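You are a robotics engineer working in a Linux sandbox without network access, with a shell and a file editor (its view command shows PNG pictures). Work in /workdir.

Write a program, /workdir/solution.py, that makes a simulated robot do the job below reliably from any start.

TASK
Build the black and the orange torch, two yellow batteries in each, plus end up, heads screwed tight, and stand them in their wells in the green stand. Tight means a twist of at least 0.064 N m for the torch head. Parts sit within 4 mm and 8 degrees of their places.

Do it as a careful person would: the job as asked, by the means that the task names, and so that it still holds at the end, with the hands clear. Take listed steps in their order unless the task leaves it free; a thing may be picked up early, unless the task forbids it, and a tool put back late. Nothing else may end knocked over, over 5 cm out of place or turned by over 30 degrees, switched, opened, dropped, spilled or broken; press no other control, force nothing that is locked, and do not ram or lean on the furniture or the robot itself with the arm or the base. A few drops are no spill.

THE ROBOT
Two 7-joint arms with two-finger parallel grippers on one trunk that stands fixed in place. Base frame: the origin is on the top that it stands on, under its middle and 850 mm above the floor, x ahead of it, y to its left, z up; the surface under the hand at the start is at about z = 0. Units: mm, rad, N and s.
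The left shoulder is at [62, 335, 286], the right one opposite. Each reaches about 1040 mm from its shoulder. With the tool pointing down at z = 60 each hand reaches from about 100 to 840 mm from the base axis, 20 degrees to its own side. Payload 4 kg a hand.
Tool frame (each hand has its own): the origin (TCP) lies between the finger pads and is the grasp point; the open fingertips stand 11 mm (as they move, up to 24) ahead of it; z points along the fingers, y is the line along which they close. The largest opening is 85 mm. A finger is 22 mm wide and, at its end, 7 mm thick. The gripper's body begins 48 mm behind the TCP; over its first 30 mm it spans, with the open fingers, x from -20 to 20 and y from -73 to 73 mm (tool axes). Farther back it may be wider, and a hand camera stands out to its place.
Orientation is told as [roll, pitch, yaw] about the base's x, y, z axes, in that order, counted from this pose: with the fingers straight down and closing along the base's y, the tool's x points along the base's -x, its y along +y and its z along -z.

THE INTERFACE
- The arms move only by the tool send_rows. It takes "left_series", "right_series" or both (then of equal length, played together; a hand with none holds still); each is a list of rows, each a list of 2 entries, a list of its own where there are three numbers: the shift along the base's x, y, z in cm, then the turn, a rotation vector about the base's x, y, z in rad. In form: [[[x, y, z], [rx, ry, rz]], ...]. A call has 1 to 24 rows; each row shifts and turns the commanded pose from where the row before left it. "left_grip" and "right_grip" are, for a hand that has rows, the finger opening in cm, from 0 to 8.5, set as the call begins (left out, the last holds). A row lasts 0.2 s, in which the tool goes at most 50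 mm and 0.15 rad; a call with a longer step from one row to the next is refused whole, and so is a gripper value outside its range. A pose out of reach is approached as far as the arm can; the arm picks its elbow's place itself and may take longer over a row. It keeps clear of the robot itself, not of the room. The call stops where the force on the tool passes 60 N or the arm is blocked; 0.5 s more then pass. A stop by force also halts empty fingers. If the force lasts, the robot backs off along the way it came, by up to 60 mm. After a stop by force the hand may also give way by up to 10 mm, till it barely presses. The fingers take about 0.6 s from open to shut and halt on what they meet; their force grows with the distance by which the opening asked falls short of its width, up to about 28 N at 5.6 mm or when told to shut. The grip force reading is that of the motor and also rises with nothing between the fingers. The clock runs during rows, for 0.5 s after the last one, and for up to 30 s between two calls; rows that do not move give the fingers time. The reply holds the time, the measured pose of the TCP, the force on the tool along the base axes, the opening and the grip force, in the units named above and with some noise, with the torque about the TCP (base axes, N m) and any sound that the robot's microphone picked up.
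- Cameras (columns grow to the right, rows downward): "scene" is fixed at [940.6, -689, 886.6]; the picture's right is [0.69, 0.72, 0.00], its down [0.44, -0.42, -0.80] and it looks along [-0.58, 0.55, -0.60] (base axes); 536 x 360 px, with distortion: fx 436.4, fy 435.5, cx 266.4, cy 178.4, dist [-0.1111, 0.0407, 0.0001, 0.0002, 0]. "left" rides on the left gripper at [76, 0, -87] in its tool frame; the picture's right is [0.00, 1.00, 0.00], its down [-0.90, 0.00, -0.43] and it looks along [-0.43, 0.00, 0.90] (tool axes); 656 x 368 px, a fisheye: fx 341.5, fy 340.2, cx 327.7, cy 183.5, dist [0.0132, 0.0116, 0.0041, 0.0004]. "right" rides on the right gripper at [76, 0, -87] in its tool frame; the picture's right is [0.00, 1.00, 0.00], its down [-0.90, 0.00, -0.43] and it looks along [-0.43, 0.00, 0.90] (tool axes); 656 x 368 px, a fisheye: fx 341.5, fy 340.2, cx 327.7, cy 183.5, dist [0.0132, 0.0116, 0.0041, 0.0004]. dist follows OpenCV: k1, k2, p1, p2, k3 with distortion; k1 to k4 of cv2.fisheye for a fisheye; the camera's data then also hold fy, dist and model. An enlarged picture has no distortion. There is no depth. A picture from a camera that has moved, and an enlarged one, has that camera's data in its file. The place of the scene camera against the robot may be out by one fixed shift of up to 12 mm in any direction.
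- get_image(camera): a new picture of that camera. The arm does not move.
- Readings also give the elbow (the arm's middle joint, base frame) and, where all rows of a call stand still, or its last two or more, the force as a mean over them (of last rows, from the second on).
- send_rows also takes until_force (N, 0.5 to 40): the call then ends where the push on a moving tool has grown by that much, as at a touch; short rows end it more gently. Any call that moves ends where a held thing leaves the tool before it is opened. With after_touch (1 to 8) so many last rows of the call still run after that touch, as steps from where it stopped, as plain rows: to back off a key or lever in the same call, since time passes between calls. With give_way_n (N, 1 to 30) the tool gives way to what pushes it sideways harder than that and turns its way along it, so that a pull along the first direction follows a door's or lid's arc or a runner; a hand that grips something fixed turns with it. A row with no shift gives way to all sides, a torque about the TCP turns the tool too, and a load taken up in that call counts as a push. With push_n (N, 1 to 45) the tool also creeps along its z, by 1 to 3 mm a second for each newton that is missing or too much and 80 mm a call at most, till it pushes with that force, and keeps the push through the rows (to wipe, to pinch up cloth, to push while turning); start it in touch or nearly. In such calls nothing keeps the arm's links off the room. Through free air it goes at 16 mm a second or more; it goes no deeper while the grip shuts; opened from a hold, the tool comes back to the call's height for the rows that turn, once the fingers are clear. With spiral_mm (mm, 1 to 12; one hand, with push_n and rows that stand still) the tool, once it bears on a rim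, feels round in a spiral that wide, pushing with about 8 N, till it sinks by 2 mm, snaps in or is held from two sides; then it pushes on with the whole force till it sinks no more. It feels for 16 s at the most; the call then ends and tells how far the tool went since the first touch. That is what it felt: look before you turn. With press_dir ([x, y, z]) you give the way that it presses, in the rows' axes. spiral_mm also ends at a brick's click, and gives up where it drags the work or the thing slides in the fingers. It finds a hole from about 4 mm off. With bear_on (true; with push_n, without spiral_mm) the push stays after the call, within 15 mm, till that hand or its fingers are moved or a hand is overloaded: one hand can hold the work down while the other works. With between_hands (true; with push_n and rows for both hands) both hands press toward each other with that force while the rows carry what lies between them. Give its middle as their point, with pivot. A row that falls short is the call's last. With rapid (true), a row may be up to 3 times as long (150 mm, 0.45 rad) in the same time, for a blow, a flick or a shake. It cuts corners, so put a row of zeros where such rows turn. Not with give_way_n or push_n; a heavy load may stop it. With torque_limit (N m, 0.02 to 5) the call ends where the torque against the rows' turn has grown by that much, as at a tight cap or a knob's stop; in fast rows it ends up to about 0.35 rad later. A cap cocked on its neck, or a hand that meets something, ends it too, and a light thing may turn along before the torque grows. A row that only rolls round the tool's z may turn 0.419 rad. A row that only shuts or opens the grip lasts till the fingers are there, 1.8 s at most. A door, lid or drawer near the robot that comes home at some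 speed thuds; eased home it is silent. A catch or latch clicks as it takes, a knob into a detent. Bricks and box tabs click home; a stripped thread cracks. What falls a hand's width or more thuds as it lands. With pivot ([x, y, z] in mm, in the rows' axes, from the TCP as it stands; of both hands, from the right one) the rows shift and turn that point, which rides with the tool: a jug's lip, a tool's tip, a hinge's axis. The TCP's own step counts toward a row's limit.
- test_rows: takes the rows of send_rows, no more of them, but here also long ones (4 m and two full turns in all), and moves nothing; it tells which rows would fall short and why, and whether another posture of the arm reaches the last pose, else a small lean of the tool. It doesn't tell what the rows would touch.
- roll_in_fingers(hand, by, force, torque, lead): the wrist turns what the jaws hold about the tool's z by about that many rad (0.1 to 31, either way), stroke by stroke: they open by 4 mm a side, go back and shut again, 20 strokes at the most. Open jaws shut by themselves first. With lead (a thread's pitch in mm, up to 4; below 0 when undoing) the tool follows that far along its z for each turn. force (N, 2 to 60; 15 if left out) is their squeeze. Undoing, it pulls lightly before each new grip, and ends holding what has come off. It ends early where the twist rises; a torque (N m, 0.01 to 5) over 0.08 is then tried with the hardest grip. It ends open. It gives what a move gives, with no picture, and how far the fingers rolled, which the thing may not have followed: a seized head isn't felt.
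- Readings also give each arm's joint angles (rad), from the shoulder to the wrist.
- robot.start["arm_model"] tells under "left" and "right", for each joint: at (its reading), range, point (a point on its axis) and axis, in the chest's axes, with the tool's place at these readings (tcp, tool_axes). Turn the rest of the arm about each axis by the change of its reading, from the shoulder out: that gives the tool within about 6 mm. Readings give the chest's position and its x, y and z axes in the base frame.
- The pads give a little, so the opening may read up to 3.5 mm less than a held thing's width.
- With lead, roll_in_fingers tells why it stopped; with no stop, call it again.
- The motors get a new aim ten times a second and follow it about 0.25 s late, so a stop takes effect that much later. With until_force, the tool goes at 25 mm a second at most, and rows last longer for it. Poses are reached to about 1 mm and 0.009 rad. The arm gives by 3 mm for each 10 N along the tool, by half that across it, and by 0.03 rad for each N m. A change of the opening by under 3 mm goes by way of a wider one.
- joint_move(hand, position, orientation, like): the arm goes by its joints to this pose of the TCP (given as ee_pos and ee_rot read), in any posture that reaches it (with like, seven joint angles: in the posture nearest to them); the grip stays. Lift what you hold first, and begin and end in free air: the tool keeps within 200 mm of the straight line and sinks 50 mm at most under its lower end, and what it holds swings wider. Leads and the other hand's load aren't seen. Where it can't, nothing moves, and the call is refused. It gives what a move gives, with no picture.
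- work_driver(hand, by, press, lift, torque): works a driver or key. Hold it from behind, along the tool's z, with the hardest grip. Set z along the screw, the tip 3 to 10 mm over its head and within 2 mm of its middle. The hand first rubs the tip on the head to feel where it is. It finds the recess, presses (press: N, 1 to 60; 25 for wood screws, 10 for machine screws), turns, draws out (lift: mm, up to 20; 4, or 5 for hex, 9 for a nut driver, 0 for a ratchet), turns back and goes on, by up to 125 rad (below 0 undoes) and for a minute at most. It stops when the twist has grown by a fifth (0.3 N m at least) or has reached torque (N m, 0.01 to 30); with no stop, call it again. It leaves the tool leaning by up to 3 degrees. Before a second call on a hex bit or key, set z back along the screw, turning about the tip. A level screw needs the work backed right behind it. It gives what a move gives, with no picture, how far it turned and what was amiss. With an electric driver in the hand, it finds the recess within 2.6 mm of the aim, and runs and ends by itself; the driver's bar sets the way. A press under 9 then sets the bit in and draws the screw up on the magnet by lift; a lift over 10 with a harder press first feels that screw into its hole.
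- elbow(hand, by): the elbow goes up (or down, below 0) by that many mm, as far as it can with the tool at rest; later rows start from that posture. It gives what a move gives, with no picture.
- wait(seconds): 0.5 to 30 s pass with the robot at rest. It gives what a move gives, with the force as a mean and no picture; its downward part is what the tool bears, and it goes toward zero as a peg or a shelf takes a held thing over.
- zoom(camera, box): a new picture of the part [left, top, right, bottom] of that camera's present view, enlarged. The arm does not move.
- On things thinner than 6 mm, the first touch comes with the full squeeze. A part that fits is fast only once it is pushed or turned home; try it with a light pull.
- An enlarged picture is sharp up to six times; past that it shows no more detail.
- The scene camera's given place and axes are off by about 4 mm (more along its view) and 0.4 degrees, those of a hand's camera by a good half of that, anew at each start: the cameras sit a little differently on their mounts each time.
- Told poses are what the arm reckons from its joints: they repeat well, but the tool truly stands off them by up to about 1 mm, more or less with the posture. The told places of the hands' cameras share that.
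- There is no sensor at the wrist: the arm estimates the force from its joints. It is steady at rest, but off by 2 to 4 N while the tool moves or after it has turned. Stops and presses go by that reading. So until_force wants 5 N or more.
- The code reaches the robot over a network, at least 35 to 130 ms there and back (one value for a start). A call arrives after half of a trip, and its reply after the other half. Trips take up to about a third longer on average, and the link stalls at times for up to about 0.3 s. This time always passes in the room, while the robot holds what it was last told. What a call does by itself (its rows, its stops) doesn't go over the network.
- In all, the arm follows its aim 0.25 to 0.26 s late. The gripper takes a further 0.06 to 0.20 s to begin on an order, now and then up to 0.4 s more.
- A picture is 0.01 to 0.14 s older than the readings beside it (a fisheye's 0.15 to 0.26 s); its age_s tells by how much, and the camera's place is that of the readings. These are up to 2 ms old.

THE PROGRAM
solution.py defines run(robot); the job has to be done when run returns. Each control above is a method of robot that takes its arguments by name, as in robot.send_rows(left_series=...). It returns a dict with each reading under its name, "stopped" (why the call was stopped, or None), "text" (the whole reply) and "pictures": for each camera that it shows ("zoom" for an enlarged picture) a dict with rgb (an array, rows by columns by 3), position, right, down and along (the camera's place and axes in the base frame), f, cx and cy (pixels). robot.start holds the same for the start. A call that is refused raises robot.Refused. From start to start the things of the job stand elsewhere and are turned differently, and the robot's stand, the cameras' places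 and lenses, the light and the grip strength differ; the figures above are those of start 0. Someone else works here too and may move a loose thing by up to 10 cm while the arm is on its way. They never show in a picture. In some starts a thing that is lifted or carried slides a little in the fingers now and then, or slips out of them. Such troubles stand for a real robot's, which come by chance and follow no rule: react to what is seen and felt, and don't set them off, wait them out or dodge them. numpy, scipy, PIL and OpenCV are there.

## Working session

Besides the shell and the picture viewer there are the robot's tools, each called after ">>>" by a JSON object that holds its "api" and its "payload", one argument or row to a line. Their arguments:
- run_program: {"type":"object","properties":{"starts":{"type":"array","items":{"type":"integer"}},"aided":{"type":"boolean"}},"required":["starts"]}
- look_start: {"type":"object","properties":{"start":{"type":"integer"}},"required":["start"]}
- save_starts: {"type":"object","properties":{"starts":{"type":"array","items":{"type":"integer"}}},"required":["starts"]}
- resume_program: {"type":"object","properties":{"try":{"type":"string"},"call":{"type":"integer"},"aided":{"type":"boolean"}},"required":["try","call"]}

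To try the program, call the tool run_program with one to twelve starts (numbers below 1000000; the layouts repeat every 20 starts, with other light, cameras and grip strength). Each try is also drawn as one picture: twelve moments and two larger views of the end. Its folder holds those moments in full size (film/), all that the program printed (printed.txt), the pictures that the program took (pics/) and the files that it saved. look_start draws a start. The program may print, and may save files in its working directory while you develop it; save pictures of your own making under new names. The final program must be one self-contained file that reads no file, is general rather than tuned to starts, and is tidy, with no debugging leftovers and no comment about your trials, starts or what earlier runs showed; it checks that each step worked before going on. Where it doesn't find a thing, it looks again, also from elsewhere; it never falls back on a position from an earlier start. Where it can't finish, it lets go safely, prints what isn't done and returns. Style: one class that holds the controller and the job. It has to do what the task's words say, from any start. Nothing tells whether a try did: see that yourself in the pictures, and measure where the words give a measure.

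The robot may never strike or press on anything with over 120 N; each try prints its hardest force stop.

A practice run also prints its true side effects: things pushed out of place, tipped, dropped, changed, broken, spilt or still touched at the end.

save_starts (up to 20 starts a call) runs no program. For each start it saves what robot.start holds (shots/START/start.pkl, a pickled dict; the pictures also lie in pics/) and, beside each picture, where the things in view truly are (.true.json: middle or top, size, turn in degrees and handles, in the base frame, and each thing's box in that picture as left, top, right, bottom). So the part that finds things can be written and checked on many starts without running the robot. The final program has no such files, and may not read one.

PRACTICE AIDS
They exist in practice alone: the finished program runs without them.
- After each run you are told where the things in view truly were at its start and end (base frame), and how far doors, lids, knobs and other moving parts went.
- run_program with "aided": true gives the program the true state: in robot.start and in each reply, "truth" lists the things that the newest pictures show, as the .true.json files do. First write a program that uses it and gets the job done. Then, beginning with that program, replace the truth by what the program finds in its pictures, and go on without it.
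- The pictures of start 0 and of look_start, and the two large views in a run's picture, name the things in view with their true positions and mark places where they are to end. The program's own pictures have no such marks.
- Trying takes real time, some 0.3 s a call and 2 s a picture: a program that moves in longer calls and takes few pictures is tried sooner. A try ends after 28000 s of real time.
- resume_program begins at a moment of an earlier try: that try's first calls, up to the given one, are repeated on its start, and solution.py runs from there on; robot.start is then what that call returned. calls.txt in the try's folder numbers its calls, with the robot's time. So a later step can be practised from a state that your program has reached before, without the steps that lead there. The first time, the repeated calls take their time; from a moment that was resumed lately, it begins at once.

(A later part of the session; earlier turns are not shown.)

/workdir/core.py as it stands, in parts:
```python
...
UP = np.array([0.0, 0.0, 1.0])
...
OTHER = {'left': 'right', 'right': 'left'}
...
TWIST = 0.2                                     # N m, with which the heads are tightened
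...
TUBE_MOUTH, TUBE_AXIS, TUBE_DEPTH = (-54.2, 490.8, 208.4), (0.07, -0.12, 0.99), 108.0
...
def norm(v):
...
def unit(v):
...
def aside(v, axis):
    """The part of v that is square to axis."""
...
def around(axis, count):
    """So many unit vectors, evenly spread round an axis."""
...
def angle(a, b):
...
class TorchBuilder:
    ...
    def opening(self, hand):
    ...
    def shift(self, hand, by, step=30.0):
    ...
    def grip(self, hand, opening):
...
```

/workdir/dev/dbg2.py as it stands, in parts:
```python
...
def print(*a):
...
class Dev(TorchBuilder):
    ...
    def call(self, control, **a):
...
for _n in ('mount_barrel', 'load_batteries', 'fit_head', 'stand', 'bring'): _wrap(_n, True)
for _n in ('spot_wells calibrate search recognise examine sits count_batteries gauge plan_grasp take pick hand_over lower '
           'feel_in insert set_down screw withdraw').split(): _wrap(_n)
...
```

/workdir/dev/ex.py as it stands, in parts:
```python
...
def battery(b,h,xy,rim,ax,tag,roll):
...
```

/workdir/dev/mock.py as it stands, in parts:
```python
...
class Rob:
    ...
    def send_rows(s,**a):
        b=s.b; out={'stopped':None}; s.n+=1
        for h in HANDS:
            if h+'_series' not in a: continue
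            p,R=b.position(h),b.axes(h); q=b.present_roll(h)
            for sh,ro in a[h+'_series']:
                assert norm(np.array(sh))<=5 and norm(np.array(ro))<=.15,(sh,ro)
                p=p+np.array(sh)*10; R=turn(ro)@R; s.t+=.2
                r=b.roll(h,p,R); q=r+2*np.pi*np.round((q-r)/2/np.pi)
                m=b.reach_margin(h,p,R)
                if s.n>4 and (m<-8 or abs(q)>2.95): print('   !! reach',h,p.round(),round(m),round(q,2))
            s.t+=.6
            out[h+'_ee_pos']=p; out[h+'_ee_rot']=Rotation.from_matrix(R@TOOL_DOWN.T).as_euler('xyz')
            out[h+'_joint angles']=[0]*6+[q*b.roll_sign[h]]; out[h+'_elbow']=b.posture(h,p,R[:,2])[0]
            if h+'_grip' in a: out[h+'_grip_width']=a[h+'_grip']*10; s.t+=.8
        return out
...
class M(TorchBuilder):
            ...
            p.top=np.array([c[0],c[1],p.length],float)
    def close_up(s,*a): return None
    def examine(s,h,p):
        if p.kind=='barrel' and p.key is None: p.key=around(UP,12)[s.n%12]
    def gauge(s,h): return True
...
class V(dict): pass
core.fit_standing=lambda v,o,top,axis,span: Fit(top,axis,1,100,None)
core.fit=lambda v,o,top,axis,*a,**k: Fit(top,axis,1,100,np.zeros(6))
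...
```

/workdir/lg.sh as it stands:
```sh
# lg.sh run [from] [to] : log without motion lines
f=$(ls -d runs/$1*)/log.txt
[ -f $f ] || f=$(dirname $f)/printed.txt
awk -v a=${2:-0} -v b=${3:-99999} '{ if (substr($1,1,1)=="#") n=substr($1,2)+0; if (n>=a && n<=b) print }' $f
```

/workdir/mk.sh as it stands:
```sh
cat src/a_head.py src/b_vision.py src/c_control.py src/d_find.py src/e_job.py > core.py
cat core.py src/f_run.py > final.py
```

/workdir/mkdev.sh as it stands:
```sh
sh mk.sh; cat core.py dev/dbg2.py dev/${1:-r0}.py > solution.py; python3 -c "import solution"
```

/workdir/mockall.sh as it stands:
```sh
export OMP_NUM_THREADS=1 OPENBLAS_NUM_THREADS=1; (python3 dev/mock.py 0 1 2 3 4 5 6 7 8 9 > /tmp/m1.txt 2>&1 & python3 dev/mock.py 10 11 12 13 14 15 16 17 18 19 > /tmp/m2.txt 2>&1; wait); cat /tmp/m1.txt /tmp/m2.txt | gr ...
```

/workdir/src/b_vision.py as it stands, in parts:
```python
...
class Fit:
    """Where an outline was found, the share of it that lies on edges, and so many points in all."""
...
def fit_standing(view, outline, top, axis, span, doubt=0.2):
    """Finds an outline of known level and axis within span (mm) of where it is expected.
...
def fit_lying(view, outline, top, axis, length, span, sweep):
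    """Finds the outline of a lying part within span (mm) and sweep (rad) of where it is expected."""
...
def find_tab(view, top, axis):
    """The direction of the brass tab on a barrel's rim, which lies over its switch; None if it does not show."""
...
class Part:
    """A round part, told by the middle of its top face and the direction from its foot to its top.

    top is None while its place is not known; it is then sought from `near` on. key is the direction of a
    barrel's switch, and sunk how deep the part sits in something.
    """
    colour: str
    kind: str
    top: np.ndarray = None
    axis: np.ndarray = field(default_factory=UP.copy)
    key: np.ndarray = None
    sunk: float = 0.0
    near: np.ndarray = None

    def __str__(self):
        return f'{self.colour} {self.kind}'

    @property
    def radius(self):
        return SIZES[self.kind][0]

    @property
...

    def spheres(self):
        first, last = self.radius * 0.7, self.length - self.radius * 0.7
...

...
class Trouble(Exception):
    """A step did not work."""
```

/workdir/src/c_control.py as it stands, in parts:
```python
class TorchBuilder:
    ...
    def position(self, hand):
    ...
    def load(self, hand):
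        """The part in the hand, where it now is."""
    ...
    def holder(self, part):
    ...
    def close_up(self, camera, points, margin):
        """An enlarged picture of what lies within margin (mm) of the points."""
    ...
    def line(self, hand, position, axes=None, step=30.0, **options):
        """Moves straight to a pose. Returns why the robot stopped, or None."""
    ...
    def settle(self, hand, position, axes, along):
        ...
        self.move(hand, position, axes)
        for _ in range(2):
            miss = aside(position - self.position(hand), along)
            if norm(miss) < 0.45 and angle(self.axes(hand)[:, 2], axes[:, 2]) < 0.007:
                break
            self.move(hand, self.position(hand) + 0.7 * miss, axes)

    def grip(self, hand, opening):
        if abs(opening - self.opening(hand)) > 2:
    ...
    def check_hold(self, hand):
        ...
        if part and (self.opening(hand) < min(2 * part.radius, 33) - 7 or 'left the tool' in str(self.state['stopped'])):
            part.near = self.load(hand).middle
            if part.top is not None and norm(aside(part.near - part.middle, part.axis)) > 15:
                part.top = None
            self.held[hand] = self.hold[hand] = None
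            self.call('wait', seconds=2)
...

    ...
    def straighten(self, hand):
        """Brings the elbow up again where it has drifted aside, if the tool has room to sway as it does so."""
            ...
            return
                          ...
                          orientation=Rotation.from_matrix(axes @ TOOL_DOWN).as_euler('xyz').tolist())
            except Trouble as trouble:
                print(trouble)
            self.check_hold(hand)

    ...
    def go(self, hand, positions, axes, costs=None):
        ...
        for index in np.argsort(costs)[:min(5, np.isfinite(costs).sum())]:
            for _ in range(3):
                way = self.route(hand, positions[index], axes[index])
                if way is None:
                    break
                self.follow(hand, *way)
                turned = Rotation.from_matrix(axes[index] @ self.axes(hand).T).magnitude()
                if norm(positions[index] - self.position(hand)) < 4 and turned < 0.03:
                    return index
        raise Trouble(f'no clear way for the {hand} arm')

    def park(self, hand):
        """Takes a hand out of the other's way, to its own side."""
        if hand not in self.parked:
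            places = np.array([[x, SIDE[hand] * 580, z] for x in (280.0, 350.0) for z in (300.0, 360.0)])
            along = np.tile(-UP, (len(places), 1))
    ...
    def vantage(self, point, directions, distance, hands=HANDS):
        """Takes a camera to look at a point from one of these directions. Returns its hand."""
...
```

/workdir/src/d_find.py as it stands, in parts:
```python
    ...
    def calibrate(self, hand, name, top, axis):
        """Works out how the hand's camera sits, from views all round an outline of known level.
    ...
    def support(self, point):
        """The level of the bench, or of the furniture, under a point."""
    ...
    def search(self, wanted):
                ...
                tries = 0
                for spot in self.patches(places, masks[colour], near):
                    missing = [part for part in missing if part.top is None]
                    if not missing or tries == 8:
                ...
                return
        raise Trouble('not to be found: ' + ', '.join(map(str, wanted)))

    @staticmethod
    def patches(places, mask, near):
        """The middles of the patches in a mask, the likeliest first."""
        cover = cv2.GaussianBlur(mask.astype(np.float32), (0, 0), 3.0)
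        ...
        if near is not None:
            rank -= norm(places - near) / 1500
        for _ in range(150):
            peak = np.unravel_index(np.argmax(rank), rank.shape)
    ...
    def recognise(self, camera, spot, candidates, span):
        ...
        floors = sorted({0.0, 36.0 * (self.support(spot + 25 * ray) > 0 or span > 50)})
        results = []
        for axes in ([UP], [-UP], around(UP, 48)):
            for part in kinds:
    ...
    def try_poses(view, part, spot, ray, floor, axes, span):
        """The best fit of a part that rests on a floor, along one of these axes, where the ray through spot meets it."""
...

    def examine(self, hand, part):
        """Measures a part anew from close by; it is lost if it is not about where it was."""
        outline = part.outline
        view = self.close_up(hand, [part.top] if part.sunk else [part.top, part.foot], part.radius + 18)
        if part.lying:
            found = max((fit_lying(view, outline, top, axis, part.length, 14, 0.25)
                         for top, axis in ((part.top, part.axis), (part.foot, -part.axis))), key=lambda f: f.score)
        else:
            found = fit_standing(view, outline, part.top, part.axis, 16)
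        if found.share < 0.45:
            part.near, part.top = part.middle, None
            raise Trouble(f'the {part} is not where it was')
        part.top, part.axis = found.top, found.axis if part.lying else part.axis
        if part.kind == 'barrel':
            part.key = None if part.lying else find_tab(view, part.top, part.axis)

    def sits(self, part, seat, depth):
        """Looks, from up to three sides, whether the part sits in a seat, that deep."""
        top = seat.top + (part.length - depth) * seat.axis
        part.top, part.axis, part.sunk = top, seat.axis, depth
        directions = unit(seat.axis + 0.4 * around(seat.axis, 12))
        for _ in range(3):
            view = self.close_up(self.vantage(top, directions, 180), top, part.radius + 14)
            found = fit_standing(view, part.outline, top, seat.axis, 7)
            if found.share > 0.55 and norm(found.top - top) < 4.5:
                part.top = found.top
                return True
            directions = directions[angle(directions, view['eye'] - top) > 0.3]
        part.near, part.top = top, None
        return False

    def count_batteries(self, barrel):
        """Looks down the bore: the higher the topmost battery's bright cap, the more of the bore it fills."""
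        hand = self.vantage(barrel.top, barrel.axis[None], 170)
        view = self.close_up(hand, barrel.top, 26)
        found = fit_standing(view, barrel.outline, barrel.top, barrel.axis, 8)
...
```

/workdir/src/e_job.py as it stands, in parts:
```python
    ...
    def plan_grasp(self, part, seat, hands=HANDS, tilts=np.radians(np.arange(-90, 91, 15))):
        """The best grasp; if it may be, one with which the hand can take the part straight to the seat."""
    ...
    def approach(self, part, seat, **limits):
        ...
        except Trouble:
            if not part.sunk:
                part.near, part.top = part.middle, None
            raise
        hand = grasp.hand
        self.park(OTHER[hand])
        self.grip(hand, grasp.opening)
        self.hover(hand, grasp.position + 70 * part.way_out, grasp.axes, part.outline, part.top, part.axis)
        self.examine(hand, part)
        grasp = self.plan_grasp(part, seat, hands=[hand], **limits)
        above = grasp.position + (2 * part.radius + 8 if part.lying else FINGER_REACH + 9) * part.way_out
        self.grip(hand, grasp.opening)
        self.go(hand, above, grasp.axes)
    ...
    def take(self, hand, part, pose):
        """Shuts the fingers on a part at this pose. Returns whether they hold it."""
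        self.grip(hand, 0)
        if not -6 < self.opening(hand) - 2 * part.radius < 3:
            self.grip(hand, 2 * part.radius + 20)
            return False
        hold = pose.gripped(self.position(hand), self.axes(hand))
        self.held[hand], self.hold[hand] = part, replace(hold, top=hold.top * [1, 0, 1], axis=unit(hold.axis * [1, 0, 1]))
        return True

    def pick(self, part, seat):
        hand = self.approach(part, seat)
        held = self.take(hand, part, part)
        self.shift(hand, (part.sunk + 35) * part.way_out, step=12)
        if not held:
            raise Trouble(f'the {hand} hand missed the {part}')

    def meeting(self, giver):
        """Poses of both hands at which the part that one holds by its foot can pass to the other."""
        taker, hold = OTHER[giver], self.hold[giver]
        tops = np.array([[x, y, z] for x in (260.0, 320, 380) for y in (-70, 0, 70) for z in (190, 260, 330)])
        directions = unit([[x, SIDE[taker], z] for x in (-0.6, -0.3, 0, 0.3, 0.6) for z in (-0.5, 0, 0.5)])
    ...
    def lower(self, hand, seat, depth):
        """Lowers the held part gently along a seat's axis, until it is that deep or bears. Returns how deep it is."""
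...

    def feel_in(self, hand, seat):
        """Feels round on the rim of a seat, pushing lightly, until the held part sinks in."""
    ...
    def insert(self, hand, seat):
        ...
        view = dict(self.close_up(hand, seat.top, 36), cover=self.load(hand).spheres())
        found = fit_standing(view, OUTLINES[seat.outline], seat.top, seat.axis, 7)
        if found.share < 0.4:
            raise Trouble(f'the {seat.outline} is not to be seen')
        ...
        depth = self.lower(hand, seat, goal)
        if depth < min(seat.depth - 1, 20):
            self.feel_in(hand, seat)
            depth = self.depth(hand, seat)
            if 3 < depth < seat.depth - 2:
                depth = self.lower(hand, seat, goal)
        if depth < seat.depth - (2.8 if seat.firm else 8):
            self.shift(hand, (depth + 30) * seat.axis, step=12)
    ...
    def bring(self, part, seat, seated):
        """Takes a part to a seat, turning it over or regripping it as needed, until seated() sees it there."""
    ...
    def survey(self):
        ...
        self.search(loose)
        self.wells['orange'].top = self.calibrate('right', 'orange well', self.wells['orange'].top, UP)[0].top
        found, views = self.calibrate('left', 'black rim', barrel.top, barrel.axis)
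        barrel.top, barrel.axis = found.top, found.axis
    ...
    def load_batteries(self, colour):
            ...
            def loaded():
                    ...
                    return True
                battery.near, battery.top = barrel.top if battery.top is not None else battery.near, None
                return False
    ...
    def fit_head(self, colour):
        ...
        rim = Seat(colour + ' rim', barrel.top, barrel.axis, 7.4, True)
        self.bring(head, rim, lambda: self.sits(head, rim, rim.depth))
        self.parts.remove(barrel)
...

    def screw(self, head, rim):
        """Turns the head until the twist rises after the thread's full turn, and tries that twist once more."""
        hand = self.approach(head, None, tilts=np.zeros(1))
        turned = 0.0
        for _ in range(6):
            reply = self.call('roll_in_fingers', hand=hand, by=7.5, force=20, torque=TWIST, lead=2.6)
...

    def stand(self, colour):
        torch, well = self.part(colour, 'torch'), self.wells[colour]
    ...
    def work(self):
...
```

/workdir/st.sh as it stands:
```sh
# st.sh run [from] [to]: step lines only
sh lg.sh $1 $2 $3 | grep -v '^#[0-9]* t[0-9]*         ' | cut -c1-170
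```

```bash
cd /workdir && for k in 45 46 49; do echo == $k; sh st.sh 014_start$k | grep -v "fit \|plan_grasp\|= <grasp\|key \|hold \|= True\|gauge\|take " | awk '{ if ($0 ~ /recognise|= False/) r++; else { if (r) print "   ("r" recog lines)"; r=0; print } }' | cut -c1-140 | tail -n +14 | head -70; done
```

```text
== 45
   (1 recog lines)
the left hand missed the yellow battery
#54 t58   pick <yellow battery [229.37 123.48  49.95] [-0.  0.  1.]> <seat black rim [342.51 263.97 221.7 ]>
#55 t60    examine left <yellow battery [229.37 123.48  49.95] [-0.  0.  1.]>
the yellow battery is not where it was
#56 t60   pick <yellow battery None [-0.  0.  1.]> <seat black rim [342.51 263.97 221.7 ]>
#56 t60    search [<yellow battery None [-0.  0.  1.]>]
   (1 recog lines)
#59 t62    examine left <yellow battery [146.97  99.58  49.98] [ 0. -0.  1.]>
#65 t69   insert left <seat black rim [342.51 263.97 221.7 ]>
#72 t75    lower left <seat black rim [341.92 263.86 221.75]> 24.00
#73 t79     = 24.79
#75 t81   count_batteries <black barrel [342.51 263.97 221.7 ] [ 0.07 -0.12  0.99]>
#77 t83    = 1
#77 t83  bring <yellow battery [244.97 -71.84  49.97] [0. 0. 1.]> <seat black rim [343.69 264.21 221.69]> .
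#77 t83   pick <yellow battery [244.97 -71.84  49.97] [0. 0. 1.]> <seat black rim [343.69 264.21 221.69]>
#79 t86    examine left <yellow battery [244.97 -71.84  49.97] [0. 0. 1.]>
#87 t95   insert left <seat black rim [343.69 264.21 221.69]>
#94 t102    lower left <seat black rim [343.42 264.2  221.75]> 24.00
#95 t106     = 23.83
#97 t108   count_batteries <black barrel [343.69 264.21 221.69] [ 0.07 -0.12  0.99]>
#99 t110    = 2
#99 t110 fit_head black
#99 t110  bring <black head [320.79 178.06  36.  ] [-0. -0. -1.]> <seat black rim [342.72 263.76 221.69]> .
#99 t110   pick <black head [320.79 178.06  36.  ] [-0. -0. -1.]> <seat black rim [342.72 263.76 221.69]>
#101 t114    examine left <black head [320.79 178.06  36.  ] [-0. -0. -1.]>
#109 t123   hand_over left
#122 t148   insert right <seat black rim [342.72 263.76 221.69]>
#127 t155    lower right <seat black rim [343.43 262.71 221.45]> 8.90
#128 t158     = 8.73
#130 t160   sits <black head [322.55 176.85  36.03] [-0. -0. -1.]> <seat black rim [343.43 262.71 221.45]> 7.40
#132 t161  screw <black head [344.99 259.71 243.71] [ 0.07 -0.12  0.99]> <seat black rim [343.43 262.71 221.45]>
#134 t164   examine right <black head [344.99 259.71 243.71] [ 0.07 -0.12  0.99]>
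#142 t223 stand black
#142 t223  bring <black torch [344.61 260.54 241.3 ] [ 0.07 -0.12  0.99]> <seat black well [ 392.73 -183.25   39.92]> .
#142 t223   pick <black torch [344.61 260.54 241.3 ] [ 0.07 -0.12  0.99]> <seat black well [ 392.73 -183.25   39.92]>
#143 t224    examine right <black torch [344.61 260.54 241.3 ] [ 0.07 -0.12  0.99]>
the black torch is not where it was
#144 t224   pick <black torch None [ 0.07 -0.12  0.99]> <seat black well [ 392.73 -183.25   39.92]>
#144 t224    search [<black torch None [ 0.07 -0.12  0.99]>]
   (114 recog lines)
not to be found: black torch
#239 t372   pick <black torch None [ 0.07 -0.12  0.99]> <seat black well [ 392.73 -183.25   39.92]>
#239 t372    search [<black torch None [ 0.07 -0.12  0.99]>]
   (39 recog lines)
#270 t440    examine left <black torch [548.09 717.81  18.92] [-0.14  0.99 -0.  ]>
the black torch is not where it was
#271 t440   pick <black torch None [-0.14  0.99 -0.  ]> <seat black well [ 392.73 -183.25   39.92]>
#271 t440    search [<black torch None [-0.14  0.99 -0.  ]>]
   (65 recog lines)
#314 t512    examine left <black torch [-118.46  400.33   19.04] [-0.01 -1.   -0.01]>
the black torch is not where it was
#315 t512   pick <black torch None [-0.01 -1.   -0.01]> <seat black well [ 392.73 -183.25   39.92]>
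#315 t512    search [<black torch None [-0.01 -1.   -0.01]>]
   (121 recog lines)
no clear way for the left arm
#431 t682   pick <black torch [362.36 691.38  18.95] [ 0.96 -0.3   0.01]> <seat black well [ 392.73 -183.25   39.92]>
no clear way for the left arm
#446 t694   pick <black torch [362.36 691.38  18.95] [ 0.96 -0.3   0.01]> <seat black well [ 392.73 -183.25   39.92]>
no clear way for the left arm
#461 t705   pick <black torch [362.36 691.38  18.95] [ 0.96 -0.3   0.01]> <seat black well [ 392.73 -183.25   39.92]>
no clear way for the left arm
#476 t717   pick <black torch [362.36 691.38  18.95] [ 0.96 -0.3   0.01]> <seat black well [ 392.73 -183.25   39.92]>
no clear way for the left arm
#491 t729   pick <black torch [362.36 691.38  18.95] [ 0.96 -0.3   0.01]> <seat black well [ 392.73 -183.25   39.92]>
no clear way for the left arm
#506 t740   pick <black torch [362.36 691.38  18.95] [ 0.96 -0.3   0.01]> <seat black well [ 392.73 -183.25   39.92]>
no clear way for the left arm
#521 t752   pick <black torch [362.36 691.38  18.95] [ 0.96 -0.3   0.01]> <seat black well [ 392.73 -183.25   39.92]>
no clear way for the left arm
== 46
#58 t63   insert left <seat black rim [343.08 263.3  221.7 ]>
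#63 t68    lower left <seat black rim [343.24 263.47 221.68]> 24.00
#65 t71     = -0.60
#65 t71    feel_in left <seat black rim [343.24 263.47 221.68]>
#68 t82   count_batteries <black barrel [343.08 263.3  221.7 ] [ 0.07 -0.12  0.99]>
#70 t84    = 1
#70 t84  bring <yellow battery [316.87 -91.63  49.98] [-0.  0.  1.]> <seat black rim [343.38 261.66 221.43]> .
#70 t84   pick <yellow battery [316.87 -91.63  49.98] [-0.  0.  1.]> <seat black rim [343.38 261.66 221.43]>
#72 t88    examine left <yellow battery [316.87 -91.63  49.98] [-0.  0.  1.]>
#80 t96   insert left <seat black rim [343.38 261.66 221.43]>
#85 t102    lower left <seat black rim [344.24 262.98 221.53]> 24.00
#87 t105     = -0.17
#87 t105    feel_in left <seat black rim [344.24 262.98 221.53]>
#90 t118   count_batteries <black barrel [343.38 261.66 221.43] [ 0.07 -0.12  0.99]>
#92 t119    = 2
#92 t119 fit_head black
#92 t119  bring <black head [323.03 179.53  36.  ] [-0. -0. -1.]> <seat black rim [343.83 263.55 221.59]> .
#92 t119   pick <black head [323.03 179.53  36.  ] [-0. -0. -1.]> <seat black rim [343.83 263.55 221.59]>
#94 t124    examine left <black head [323.03 179.53  36.  ] [-0. -0. -1.]>
#100 t132   hand_over left
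#114 t157   insert right <seat black rim [343.83 263.55 221.59]>
#121 t167    lower right <seat black rim [342.29 263.61 221.66]> 8.90
#122 t169     = 7.33
#124 t171   sits <black head [323.87 176.01  35.86] [-0. -0. -1.]> <seat black rim [342.29 263.61 221.66]> 7.40
#126 t173  screw <black head [343.72 260.14 243.92] [ 0.07 -0.12  0.99]> <seat black rim [342.29 263.61 221.66]>
#128 t175   examine right <black head [343.72 260.14 243.92] [ 0.07 -0.12  0.99]>
#136 t234 stand black
#136 t234  bring <black torch [342.5  260.84 241.5 ] [ 0.07 -0.12  0.99]> <seat black well [ 396.02 -181.47   39.99]> .
#136 t234   pick <black torch [342.5  260.84 241.5 ] [ 0.07 -0.12  0.99]> <seat black well [ 396.02 -181.47   39.99]>
#137 t235    examine right <black torch [342.5  260.84 241.5 ] [ 0.07 -0.12  0.99]>
the black torch is not where it was
#138 t235   pick <black torch None [ 0.07 -0.12  0.99]> <seat black well [ 396.02 -181.47   39.99]>
#138 t235    search [<black torch None [ 0.07 -0.12  0.99]>]
   (27 recog lines)
#161 t281    examine left <black torch [132.6  824.38  19.34] [0.03 1.   0.02]>
the black torch is not where it was
#162 t281   pick <black torch None [0.03 1.   0.02]> <seat black well [ 396.02 -181.47   39.99]>
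#162 t281    search [<black torch None [0.03 1.   0.02]>]
   (93 recog lines)
#230 t381    examine left <black torch [566.31 542.51  19.14] [ 0.17 -0.98 -0.02]>
the black torch is not where it was
#231 t381   pick <black torch None [ 0.17 -0.98 -0.02]> <seat black well [ 396.02 -181.47   39.99]>
#231 t381    search [<black torch None [ 0.17 -0.98 -0.02]>]
   (65 recog lines)
#274 t456    examine left <black torch [-129.75  384.24   18.99] [-0.01 -1.   -0.01]>
the black torch is not where it was
#275 t456   pick <black torch None [-0.01 -1.   -0.01]> <seat black well [ 396.02 -181.47   39.99]>
#275 t456    search [<black torch None [-0.01 -1.   -0.01]>]
   (106 recog lines)
not to be found: black torch
#366 t601   pick <black torch None [-0.01 -1.   -0.01]> <seat black well [ 396.02 -181.47   39.99]>
#366 t601    search [<black torch None [-0.01 -1.   -0.01]>]
   (87 recog lines)
#449 t747    examine left <black torch [-149.65  432.08   19.01] [-0.84 -0.54  0.  ]>
the black torch is not where it was
#450 t747   pick <black torch None [-0.84 -0.54  0.  ]> <seat black well [ 396.02 -181.47   39.99]>
#450 t747    search [<black torch None [-0.84 -0.54  0.  ]>]
   (5 recog lines)
#455 t757    examine left <black torch [-126.81  716.99   19.61] [-0.01  1.   -0.01]>
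the black torch is not where it was
#456 t757   pick <black torch None [-0.01  1.   -0.01]> <seat black well [ 396.02 -181.47   39.99]>
#456 t757    search [<black torch None [-0.01  1.   -0.01]>]
   (125 recog lines)
#556 t906    examine left <black torch [-149.74  429.62   19.  ] [-0.84 -0.55  0.  ]>
the black torch is not where it was
#557 t906   pick <black torch None [-0.84 -0.55  0.  ]> <seat black well [ 396.02 -181.47   39.99]>
#557 t906    search [<black torch None [-0.84 -0.55  0.  ]>]
   (7 recog lines)
#563 t915    examine left <black torch [-127.79  715.18   18.97] [0.01 1.   0.  ]>
the black torch is not where it was
== 49
   (1 recog lines)
the left hand missed the yellow battery
#58 t65   pick <yellow battery [213.84 211.49  49.95] [-0. -0.  1.]> <seat black rim [343.02 364.59 222.34]>
#59 t66    examine left <yellow battery [213.84 211.49  49.95] [-0. -0.  1.]>
the yellow battery is not where it was
#60 t66   pick <yellow battery None [-0. -0.  1.]> <seat black rim [343.02 364.59 222.34]>
#60 t66    search [<yellow battery None [-0. -0.  1.]>]
   (5 recog lines)
#67 t75    examine left <yellow battery [235.73 302.06  50.  ] [-0. -0.  1.]>
#74 t83   insert left <seat black rim [343.02 364.59 222.34]>
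#80 t89    lower left <seat black rim [339.42 366.05 222.71]> 24.00
#82 t93     = 4.18
#82 t93    feel_in left <seat black rim [339.42 366.05 222.71]>
#85 t102   count_batteries <black barrel [343.02 364.59 222.34] [ 0.07 -0.12  0.99]>
#87 t104    = 1
#87 t104  bring <yellow battery [263.55  48.68  49.98] [0. 0. 1.]> <seat black rim [338.77 364.89 222.64]> .
#87 t104   pick <yellow battery [263.55  48.68  49.98] [0. 0. 1.]> <seat black rim [338.77 364.89 222.64]>
#89 t109    examine left <yellow battery [263.55  48.68  49.98] [0. 0. 1.]>
#97 t118   insert left <seat black rim [338.77 364.89 222.64]>
#104 t125    lower left <seat black rim [342.9  366.12 222.49]> 24.00
#106 t129     = 6.27
#106 t129    feel_in left <seat black rim [342.9  366.12 222.49]>
#109 t138   count_batteries <black barrel [338.77 364.89 222.64] [ 0.07 -0.12  0.99]>
#111 t140    = 2
#111 t140 fit_head black
#111 t140  bring <black head [323.64 278.04  36.  ] [-0. -0. -1.]> <seat black rim [338.98 364.91 222.61]> .
#111 t140   pick <black head [323.64 278.04  36.  ] [-0. -0. -1.]> <seat black rim [338.98 364.91 222.61]>
#114 t150    examine right <black head [323.64 278.04  36.  ] [-0. -0. -1.]>
#122 t159   hand_over right
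#135 t183   insert left <seat black rim [338.98 364.91 222.61]>
#141 t190    lower left <seat black rim [343.53 362.49 221.99]> 8.90
#142 t192     = 5.64
#142 t192    feel_in left <seat black rim [343.53 362.49 221.99]>
#145 t211   sits <black head [323.1  276.72  35.84] [-0. -0. -1.]> <seat black rim [343.53 362.49 221.99]> 7.40
#147 t213  screw <black head [344.96 360.75 244.47] [ 0.07 -0.12  0.99]> <seat black rim [343.53 362.49 221.99]>
#149 t215   examine left <black head [344.96 360.75 244.47] [ 0.07 -0.12  0.99]>
#156 t273 stand black
#156 t273  bring <black torch [344.4  361.33 241.99] [ 0.07 -0.12  0.99]> <seat black well [395.92 -83.3   39.92]> .
#156 t273   pick <black torch [344.4  361.33 241.99] [ 0.07 -0.12  0.99]> <seat black well [395.92 -83.3   39.92]>
#157 t274    examine left <black torch [344.4  361.33 241.99] [ 0.07 -0.12  0.99]>
#165 t284   insert left <seat black well [395.92 -83.3   39.92]>
#172 t293    lower left <seat black well [396.93 -77.46  39.85]> 35.50
#173 t298     = 35.13
#175 t300   sits <black torch [343.65 360.18 241.89] [ 0.07 -0.12  0.99]> <seat black well [396.93 -77.46  39.85]> 34.00
   (1 recog lines)
#181 t306   pick <black torch None [0. 0. 1.]> <seat black well [396.93 -77.46  39.85]>
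#181 t306    search [<black torch None [0. 0. 1.]>]
   (86 recog lines)
not to be found: black torch
#262 t455   pick <black torch None [0. 0. 1.]> <seat black well [396.93 -77.46  39.85]>
#262 t455    search [<black torch None [0. 0. 1.]>]
   (74 recog lines)
not to be found: black torch
#336 t599   pick <black torch None [0. 0. 1.]> <seat black well [396.93 -77.46  39.85]>
#336 t599    search [<black torch None [0. 0. 1.]>]
   (74 recog lines)
not to be found: black torch
#410 t737   pick <black torch None [0. 0. 1.]> <seat black well [396.93 -77.46  39.85]>
#410 t737    search [<black torch None [0. 0. 1.]>]
   (78 recog lines)
not to be found: black torch
#486 t889   pick <black torch None [0. 0. 1.]> <seat black well [396.93 -77.46  39.85]>
#486 t889    search [<black torch None [0. 0. 1.]>]
   (78 recog lines)
not to be found: black torch
#562 t1027   pick <black torch None [0. 0. 1.]> <seat black well [396.93 -77.46  39.85]>
#562 t1027    search [<black torch None [0. 0. 1.]>]
   (72 recog lines)
not to be found: black torch
#635 t1159   pick <black torch None [0. 0. 1.]> <seat black well [396.93 -77.46  39.85]>
```

```bash
cd /workdir && python3 - <<'EOF'
def sub(path, old, new, n=1):
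    s=open(path).read()
    assert s.count(old)>=1, (path, old)
    assert n!=1 or s.count(old)==1, (path, old, s.count(old))
    open(path,'w').write(s.replace(old,new))
def between(path, a, b, new):
    s=open(path).read(); i=s.index(a); j=s.index(b,i); open(path,'w').write(s[:i]+new+s[j:])
C='src/c_control.py'; D='src/d_find.py'; E='src/e_job.py'; Bv='src/b_vision.py'
between(D,"    def examine(self","    def count_batteries",'''    def examine(self, hand, part):
        """Measures a part anew from close by, and which end is its top; it is lost if it is not about where it was."""
        view = self.close_up(hand, [part.top] if part.sunk else [part.top, part.foot], part.radius + 18)
        fits = [fit_lying(view, part.outline, top, axis, part.length, 14, 0.25) if part.lying
                else replace(fit_standing(view, part.outline, top, axis, 7 if part.sunk else 16), axis=axis)
                for top, axis in [(part.top, part.axis), (part.foot, -part.axis)][:1 if part.sunk else 2]]
        found = max(fits, key=lambda found: found.score)
        if found.share > 0.5:
            part.top, part.axis = found.top, found.axis
            part.key = find_tab(view, part.top, part.axis) if part.kind == 'barrel' and part.axis[2] > 0.7 else None
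        elif not (part.sunk and self.confirm(part)):
            part.missed.append(part.middle)
            part.lose()
            raise Trouble(f'the {part} is not where it was')

    def confirm(self, part):
        """Looks, from up to three sides, whether a part that should sit in something does so."""
        directions = unit(part.axis + 0.45 * around(part.axis, 12))
        for _ in range(3):
            view = self.close_up(self.vantage(part.top, directions, 180), part.top, part.radius + 14)
            found = fit_standing(view, part.outline, part.top, part.axis, 7)
            if found.share > 0.55 and norm(found.top - part.top) < 4.5:
                part.top = found.top
                return True
            directions = directions[angle(directions, view['eye'] - part.top) > 0.5]
        return False

    def sits(self, part, seat, depth):
        """Whether the part is seen to sit in a seat, that deep."""
        part.top, part.axis, part.sunk = seat.top + (part.length - depth) * seat.axis, seat.axis, depth
        if not self.confirm(part):
            part.lose()
        return part.top is not None

''')
sub(Bv,'''    top is None while its place is not known; it is then sought from `near` on. key is the direction of a
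    barrel's switch, and sunk how deep the part sits in something.
''','''    top is None while its place is not known; it is then sought from `near` on. key is the direction of a
    barrel's switch, sunk how deep the part sits in something, and missed where a close look did not show it.
''')
sub(Bv,'''    near: np.ndarray = None

''','''    near: np.ndarray = None
    missed: list = field(default_factory=list)

''')
sub(Bv,'''    def spheres(self):''','''    def lose(self, near=None):
        self.near, self.top, self.sunk = self.middle if near is None else near, None, 0.0

    def spheres(self):''')
sub(Bv,'''    """A step did not work."""
''','''    """A step did not work."""


class Missing(Trouble):
    """A part is nowhere to be seen."""
''')
sub(C,'''            part.near = self.load(hand).middle
            if part.top is not None and norm(aside(part.near - part.middle, part.axis)) > 15:
                part.top = None
''','''            middle = self.load(hand).middle
            if part.top is None or norm(aside(middle - part.middle, part.axis)) > 15:
                part.lose(middle)
''')
sub(D,"raise Trouble('not to be found: '","raise Missing('not to be found: '")
sub(D,'''                for spot in self.patches(places, masks[colour], near):
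''','''                for spot in self.patches(places, masks[colour], near, 420 if colour == 'black' else np.inf):
''')
sub(D,'''    def patches(places, mask, near):
        """The middles of the patches in a mask, the likeliest first."""''','''    def patches(places, mask, near, radius):
        """The middles of the patches in a mask that lie within a radius of near, the likeliest first."""''')
sub(D,'''            rank -= norm(places - near) / 1500
''','''            away = norm(aside(places - near, UP))
            rank = np.where(away < radius, rank - away / 1500, -np.inf)
''')
between(D,"        results = []\n        for axes in ([UP]","    @staticmethod\n    def try_poses",'''        others = [other.middle for other in self.parts if other.top is not None and not self.holder(other)]
        results = []
        for axes, enough in (([UP], 0.74), ([-UP], 0.8), (around(UP, 48), 1.0)):
            for part in kinds:
                for floor in floors:
                    found = self.try_poses(view, part, spot, ray, floor, axes, span)
                    middle = found.top - found.axis * part.length / 2
                    if (found.share > 0.62 and abs(self.support(middle) - floor) < 5
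                            and all(norm(other - middle) > 20 for other in others)
                            and sum(norm(place - middle) < 20 for place in part.missed) < 2):
                        results.append((found, part))
            if any(found.share > enough and found.count > 80 for found, _ in results):
                break
        if results:
            found, part = max(results, key=lambda result: result[0].score)
            part.top, part.axis, part.key = found.top, found.axis, None
        return bool(results)

''')
sub(E,'''            if not part.sunk:
                part.near, part.top = part.middle, None
            raise
''','''            if not part.sunk:
                part.missed.append(part.middle)
                part.lose()
            raise
''')
sub(E,'''        self.examine(hand, part)
        grasp = self.plan_grasp(part, seat, hands=[hand], **limits)
''','''        self.examine(hand, part)
        self.park(OTHER[hand])
        grasp = self.plan_grasp(part, seat, hands=[hand], **limits)
''')
between(E,"        for _ in range(3):\n            before = self.depth(hand, seat)","    def feel_in",'''        reached = [self.depth(hand, seat)] * 2
        while self.line(hand, self.position(hand) - (depth - reached[-1]) * seat.axis, step=2, until_force=5):
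            reached.append(self.depth(hand, seat))
            if reached[-1] > seat.depth - 2 or reached[-1] < reached[-3 if reached[-1] > 20 else -2] + 1.5:
                break
        return self.depth(hand, seat)

''')
sub(E,"seat.top, seat.axis, 7)\n        if found.share < 0.4:","seat.top, seat.axis, 4.5)\n        if found.share < 0.4:")
sub(E,'''        if depth < min(seat.depth - 1, 20):
            self.feel_in(hand, seat)
            depth = self.depth(hand, seat)
            if 3 < depth < seat.depth - 2:
                depth = self.lower(hand, seat, goal)
''','''        for _ in range(2):
            if depth < seat.depth - (1 if seat.firm else 4):
                self.feel_in(hand, seat)
                depth = self.depth(hand, seat)
                if 3 < depth < seat.depth - 2:
                    depth = self.lower(hand, seat, goal)
''')
sub(E,'''            except Trouble as trouble:
                print(trouble)
        raise Trouble(f'the {part} could not be put''','''            except Missing:
                raise
            except Trouble as trouble:
                print(trouble)
        raise Trouble(f'the {part} could not be put''')
sub(E,'''        self.wells['orange'].top = self.calibrate('right', 'orange well', self.wells['orange'].top, UP)[0].top
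''','''        error = self.calibrate('right', 'orange well', self.wells['orange'].top, UP)[0].top - self.wells['orange'].top
        for well in self.wells.values():
            well.top = well.top + error
''')
sub(E,"battery.near, battery.top = barrel.top if battery.top is not None else battery.near, None","battery.lose(battery.near if battery.top is None else barrel.top)")
between(E,"        self.bring(head, rim, lambda","    def screw(self",'''        for _ in range(3):
            if not head.sunk:
                self.bring(head, rim, lambda: self.sits(head, rim, rim.depth))
            try:
                self.screw(head, rim)
            except Trouble as trouble:
                print(trouble)
                continue
            self.parts.remove(barrel)
            head.kind, head.top, head.sunk = 'torch', aside(head.top - rim.top, rim.axis) + rim.top + 20 * rim.axis, TUBE_DEPTH
            return
        raise Trouble(f'the {head} could not be screwed on')

''')
EOF
sh mk.sh; python3 - <<'EOF'
import re
s=open('/workdir/dev/mock.py').read()
s=s.replace("out[h+'_joint angles']=[0]*6+[q*b.roll_sign[h]];","out[h+'_joint angles']=[0]*6+[q*b.roll_sign[h]];")
s=s.replace("    def close_up(s,*a): return None\n","    def close_up(s,*a): return None\n    def straighten(s,h): pass\n")
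s=s.replace("core.fit_standing=lambda v,o,top,axis,span: Fit(top,axis,1,100,None)","core.fit_standing=lambda v,o,top,axis,span,doubt=0: Fit(top,axis,1,100,None)\ncore.fit_mount=lambda v,t,o,axis: Fit(t[0],axis,1,100,np.zeros(6))")
open('/workdir/dev/mock.py','w').write(s)
EOF
time sh mockall.sh
```

```text
      1 0 (0, 0) sim 410 calls 178 cpu 3 10 ybat:l-0 ybat:l15 bhea:l-165 bhea:r-0 btor:r15 obar:r15 ybat:r15 ybat:l-0 ohea:l-0 otor:l-15
      1 1 (50, -100) sim 411 calls 183 cpu 3 10 ybat:l15 ybat:l-0 bhea:l-165 bhea:r-0 btor:r-0 obar:r-0 ybat:r15 ybat:l-0 ohea:l-0 otor:r-0
      1 2 (50, -150) sim 413 calls 184 cpu 3 10 ybat:l-0 ybat:l-0 bhea:l-165 bhea:r-0 btor:r0 obar:r-0 ybat:r15 ybat:l-15 ohea:l-0 otor:r0
      1 3 (0, 0) sim 394 calls 174 cpu 3 10 ybat:l15 ybat:l15 bhea:l-165 bhea:r-0 btor:r15 obar:r-15 ybat:r15 ybat:r30 ohea:r15 otor:r15
      1 4 (50, -50) sim 394 calls 173 cpu 3 10 ybat:l15 ybat:l-0 bhea:l-165 bhea:r0 btor:r15 obar:r15 ybat:r15 ybat:r15 ohea:r15 otor:r-15
      1 5 (0, 0) sim 402 calls 177 cpu 3 10 ybat:l15 ybat:l-0 bhea:l-165 bhea:r-0 btor:r15 obar:l-0 ybat:l-0 ybat:l15 ohea:l15 otor:l-15
      1 6 (0, 0) sim 397 calls 174 cpu 3 10 ybat:l-0 ybat:l-0 bhea:l-165 bhea:r-0 btor:r15 obar:r-15 ybat:r15 ybat:r30 ohea:r15 otor:r15
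      1 7 (50, -100) sim 388 calls 174 cpu 3 10 ybat:l15 ybat:l-0 bhea:l-165 bhea:r0 btor:r-0 obar:r45 ybat:r15 ybat:r15 ohea:r15 otor:r-0
      1 8 (0, 0) sim 405 calls 178 cpu 4 10 ybat:r-15 ybat:r-15 bhea:r-165 bhea:l0 btor:l-0 obar:l-0 ybat:r30 ybat:r15 ohea:l-0 otor:l-15
      1 9 (0, 100) sim 407 calls 181 cpu 3 10 ybat:l15 ybat:l15 bhea:r-165 bhea:l-0 btor:l-0 obar:l-0 ybat:l30 ybat:l-0 ohea:l15 otor:l-0
      1 10 (50, 50) sim 410 calls 180 cpu 3 10 ybat:l15 ybat:r15 bhea:r-165 bhea:l-0 btor:l0 obar:l-0 ybat:l15 ybat:l-0 ohea:l-0 otor:l15
      1 11 (0, 0) sim 406 calls 179 cpu 3 10 ybat:l15 ybat:l15 bhea:l-165 bhea:r-0 btor:r15 obar:r15 ybat:l-0 ybat:l-0 ohea:l-0 otor:l-15
      1 12 (50, -50) sim 415 calls 181 cpu 3 10 ybat:l-0 ybat:l15 bhea:l-165 bhea:r-0 btor:r15 obar:r15 ybat:r15 ybat:l-0 ohea:l-0 otor:l30
      1 13 (50, -50) sim 410 calls 179 cpu 3 10 ybat:l15 ybat:l-0 bhea:l-165 bhea:r-0 btor:r15 obar:r-15 ybat:l-0 ybat:l-0 ohea:l-0 otor:l30
      1 14 (0, -50) sim 398 calls 176 cpu 3 10 ybat:l15 ybat:l-0 bhea:l-165 bhea:r-0 btor:r0 obar:r-15 ybat:l-0 ybat:l-0 ohea:l-0 otor:l-15
      1 15 (50, 0) sim 393 calls 174 cpu 3 10 ybat:l-0 ybat:l-0 bhea:r-165 bhea:l0 btor:l0 obar:l-0 ybat:l-0 ybat:l15 ohea:l-0 otor:l-15
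      1 16 (50, -100) sim 405 calls 179 cpu 3 10 ybat:l-0 ybat:l-0 bhea:l-165 bhea:r-0 btor:r-0 obar:r-0 ybat:r15 ybat:l-0 ohea:l-0 otor:r-0
      1 17 (50, -100) sim 402 calls 180 cpu 3 10 ybat:l15 ybat:l15 bhea:l-165 bhea:r0 btor:r0 obar:r-0 ybat:r15 ybat:r15 ohea:l-0 otor:r-0
      1 18 (50, -50) sim 401 calls 175 cpu 3 10 ybat:l-0 ybat:l-0 bhea:l-165 bhea:r0 btor:r15 obar:r-15 ybat:r15 ybat:l-0 ohea:l-0 otor:l30
      1 19 (0, 0) sim 399 calls 176 cpu 3 10 ybat:l-0 ybat:l-0 bhea:l-165 bhea:r0 btor:r15 obar:r30 ybat:r15 ybat:r30 ohea:r15 otor:r15
real	0m30.781s
user	0m58.512s
sys	0m1.481s
```

```bash
cd /workdir && python3 - <<'EOF'
def sub(path, old, new, n=1):
    s=open(path).read()
    assert s.count(old)==1, (path, old, s.count(old))
    open(path,'w').write(s.replace(old,new))
def between(path, a, b, new):
    s=open(path).read(); i=s.index(a); j=s.index(b,i); open(path,'w').write(s[:i]+new+s[j:])
E='src/e_job.py'; Bv='src/b_vision.py'
between(E,"        turned = 0.0\n        for _ in range(6)","    def stand(self",'''        self.grip(hand, 0)
        for _ in range(5 if self.opening(hand) > 2 * head.radius - 6 else 0):
            reply = self.call('roll_in_fingers', hand=hand, by=7.5, force=20, torque=TWIST, lead=2.6)
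            rolled, rose = reply['fingers rolled'], 'twist' in str(reply['stopped'])
            head.turned += rolled
            if rose and head.turned > 4 and rolled < 0.3:
                self.shift(hand, 45 * head.axis, step=20)
                return
            if rose and head.turned <= 4:
                self.call('roll_in_fingers', hand=hand, by=-head.turned - 1, force=20, lead=-2.6)
                head.turned = 0.0
            if head.turned == 0 or not rose:
                self.grip(hand, 0)
                self.feel_in(hand, rim)
        self.grip(hand, 2 * head.radius + 20)
        self.shift(hand, 45 * head.axis, step=20)
        raise Trouble(f'the {head} does not screw tight')

''')
sub(Bv,'''    barrel's switch, sunk how deep the part sits in something, and missed where a close look did not show it.
''','''    barrel's switch, sunk how deep the part sits in something, turned how far a head has been screwed on, and
    missed where a close look did not show the part.
''')
sub(Bv,'''    sunk: float = 0.0
''','''    sunk: float = 0.0
    turned: float = 0.0
''')
sub(Bv,"self.near, self.top, self.sunk = self.middle if near is None else near, None, 0.0","self.near, self.top, self.sunk, self.turned = self.middle if near is None else near, None, 0.0, 0.0")
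EOF
sed -i "s/'spot_wells calibrate search recognise examine sits /'spot_wells calibrate search recognise examine confirm sits /" dev/dbg2.py; sh mkdev.sh; sh lg.sh 014_start42 122 136 | cut -c1-260
```

```text
#122 t170       fit black lens top [394.45 109.76 244.66] axis [ 0.07 -0.12  0.99] share 0.90 n 152
#122 t170    key None
#122 t170   plan_grasp <black head [394.45 109.76 244.66] [ 0.07 -0.12  0.99]> None
#122 t170    = <grasp right [394.4  109.85 243.92] z[-0.07  0.12 -0.99] x[-0.26  0.96  0.14] o62.6 True>
#123 t171         send r n2 p[397.2, 105.9, 276.3] F[0.7, 1.4, 1.0] w63.1 g0.0 e41 q  
#124 t172         send r n1 p[396.6, 105.5, 275.5] F[-0.1, 0.9, 0.3] w63.1 g0.1 e42 q  
#125 t173         send r n1 p[396.3, 106.7, 275.7] F[0.1, 1.2, 0.4] w63.1 g0.1 e41 q  
#126 t174         send r n1 p[396.5, 105.5, 275.3] F[0.4, 1.1, 0.7] w63.1 g0.1 e42 q  
#127 t176         send r n8 p[394.1, 109.8, 243.4] F[0.5, 0.9, 1.2] w63.1 g0.1 e43 q {'until_force': 7} 
#128 t208         roll r n0 p[393.2, 110.4, 241.9] F[-0.9, -1.0, 0.5] w63.6 g0.0 e17 q {'by': 7.5, 'force': 20, 'torque': 0.2, 'lead': 2.6} STOP the twist at the wrist rose to the torque asked for
#128 t208         >> ['fingers rolled: 6.213', 'strokes: 4']
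#129 t220         roll r n0 p[392.9, 110.8, 241.6] F[-0.7, -1.5, 0.8] w63.1 g0.1 e19 q {'by': 7.5, 'force': 20, 'torque': 0.2, 'lead': 2.6} STOP the twist at the wrist rose to the torque asked for
#129 t220         >> ['fingers rolled: 0.035', 'strokes: 2']
#130 t221         send r n3 p[396.4, 104.5, 286.2] F[-1.7, 0.1, -0.2] w63.1 g0.0 e18 q  
#130 t221 stand black
#130 t221  bring <black torch [394.26 110.09 242.02] [ 0.07 -0.12  0.99]> <seat black well [ 446.75 -332.34   40.1 ]> .
#130 t221   pick <black torch [394.26 110.09 242.02] [ 0.07 -0.12  0.99]> <seat black well [ 446.75 -332.34   40.1 ]>
#130 t221    plan_grasp <black torch [394.26 110.09 242.02] [ 0.07 -0.12  0.99]> <seat black well [ 446.75 -332.34   40.1 ]>
#130 t221     = <grasp right [394.21 110.18 241.28] z[-0.07  0.12 -0.99] x[ 0.71 -0.7  -0.14] o62.6 True>
#131 t222         send r n2 p[398.9, 103.0, 310.4] F[-0.5, -0.1, -2.0] w63.1 g0.1 e21 q  
#131 t222    examine right <black torch [394.26 110.09 242.02] [ 0.07 -0.12  0.99]>
#132 t222       fit black lens top [392.89 110.3  242.14] axis [ 0.07 -0.12  0.99] share 0.90 n 152
#132 t222     key None
#132 t222    plan_grasp <black torch [392.89 110.3  242.14] [ 0.07 -0.12  0.99]> <seat black well [ 446.75 -332.34   40.1 ]>
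#132 t222     = <grasp right [392.84 110.39 241.4 ] z[-0.07  0.12 -0.99] x[ 0.71 -0.7  -0.14] o62.6 True>
#133 t223         send r n2 p[395.1, 106.6, 273.3] F[-1.2, 0.1, 1.0] w63.1 g0.0 e21 q  
#134 t224         send r n1 p[395.1, 106.4, 273.8] F[-1.4, 0.0, 0.8] w63.1 g0.0 e21 q  
#135 t226         send r n9 p[392.2, 109.5, 240.1] F[0.2, -1.0, 0.2] w63.1 g0.1 e21 q {'until_force': 7} 
#135 t226    take right <black torch [392.89 110.3  242.14] [ 0.07 -0.12  0.99]> <black torch [392.89 110.3  242.14] [ 0.07 -0.12  0.99]>
#136 t228         send r n1 p[393.0, 110.1, 241.5] F[2.5, 1.4, 2.3] w42.9 g26.7 e21 q {'right_grip': 0.0} 
#136 t228     = True
```

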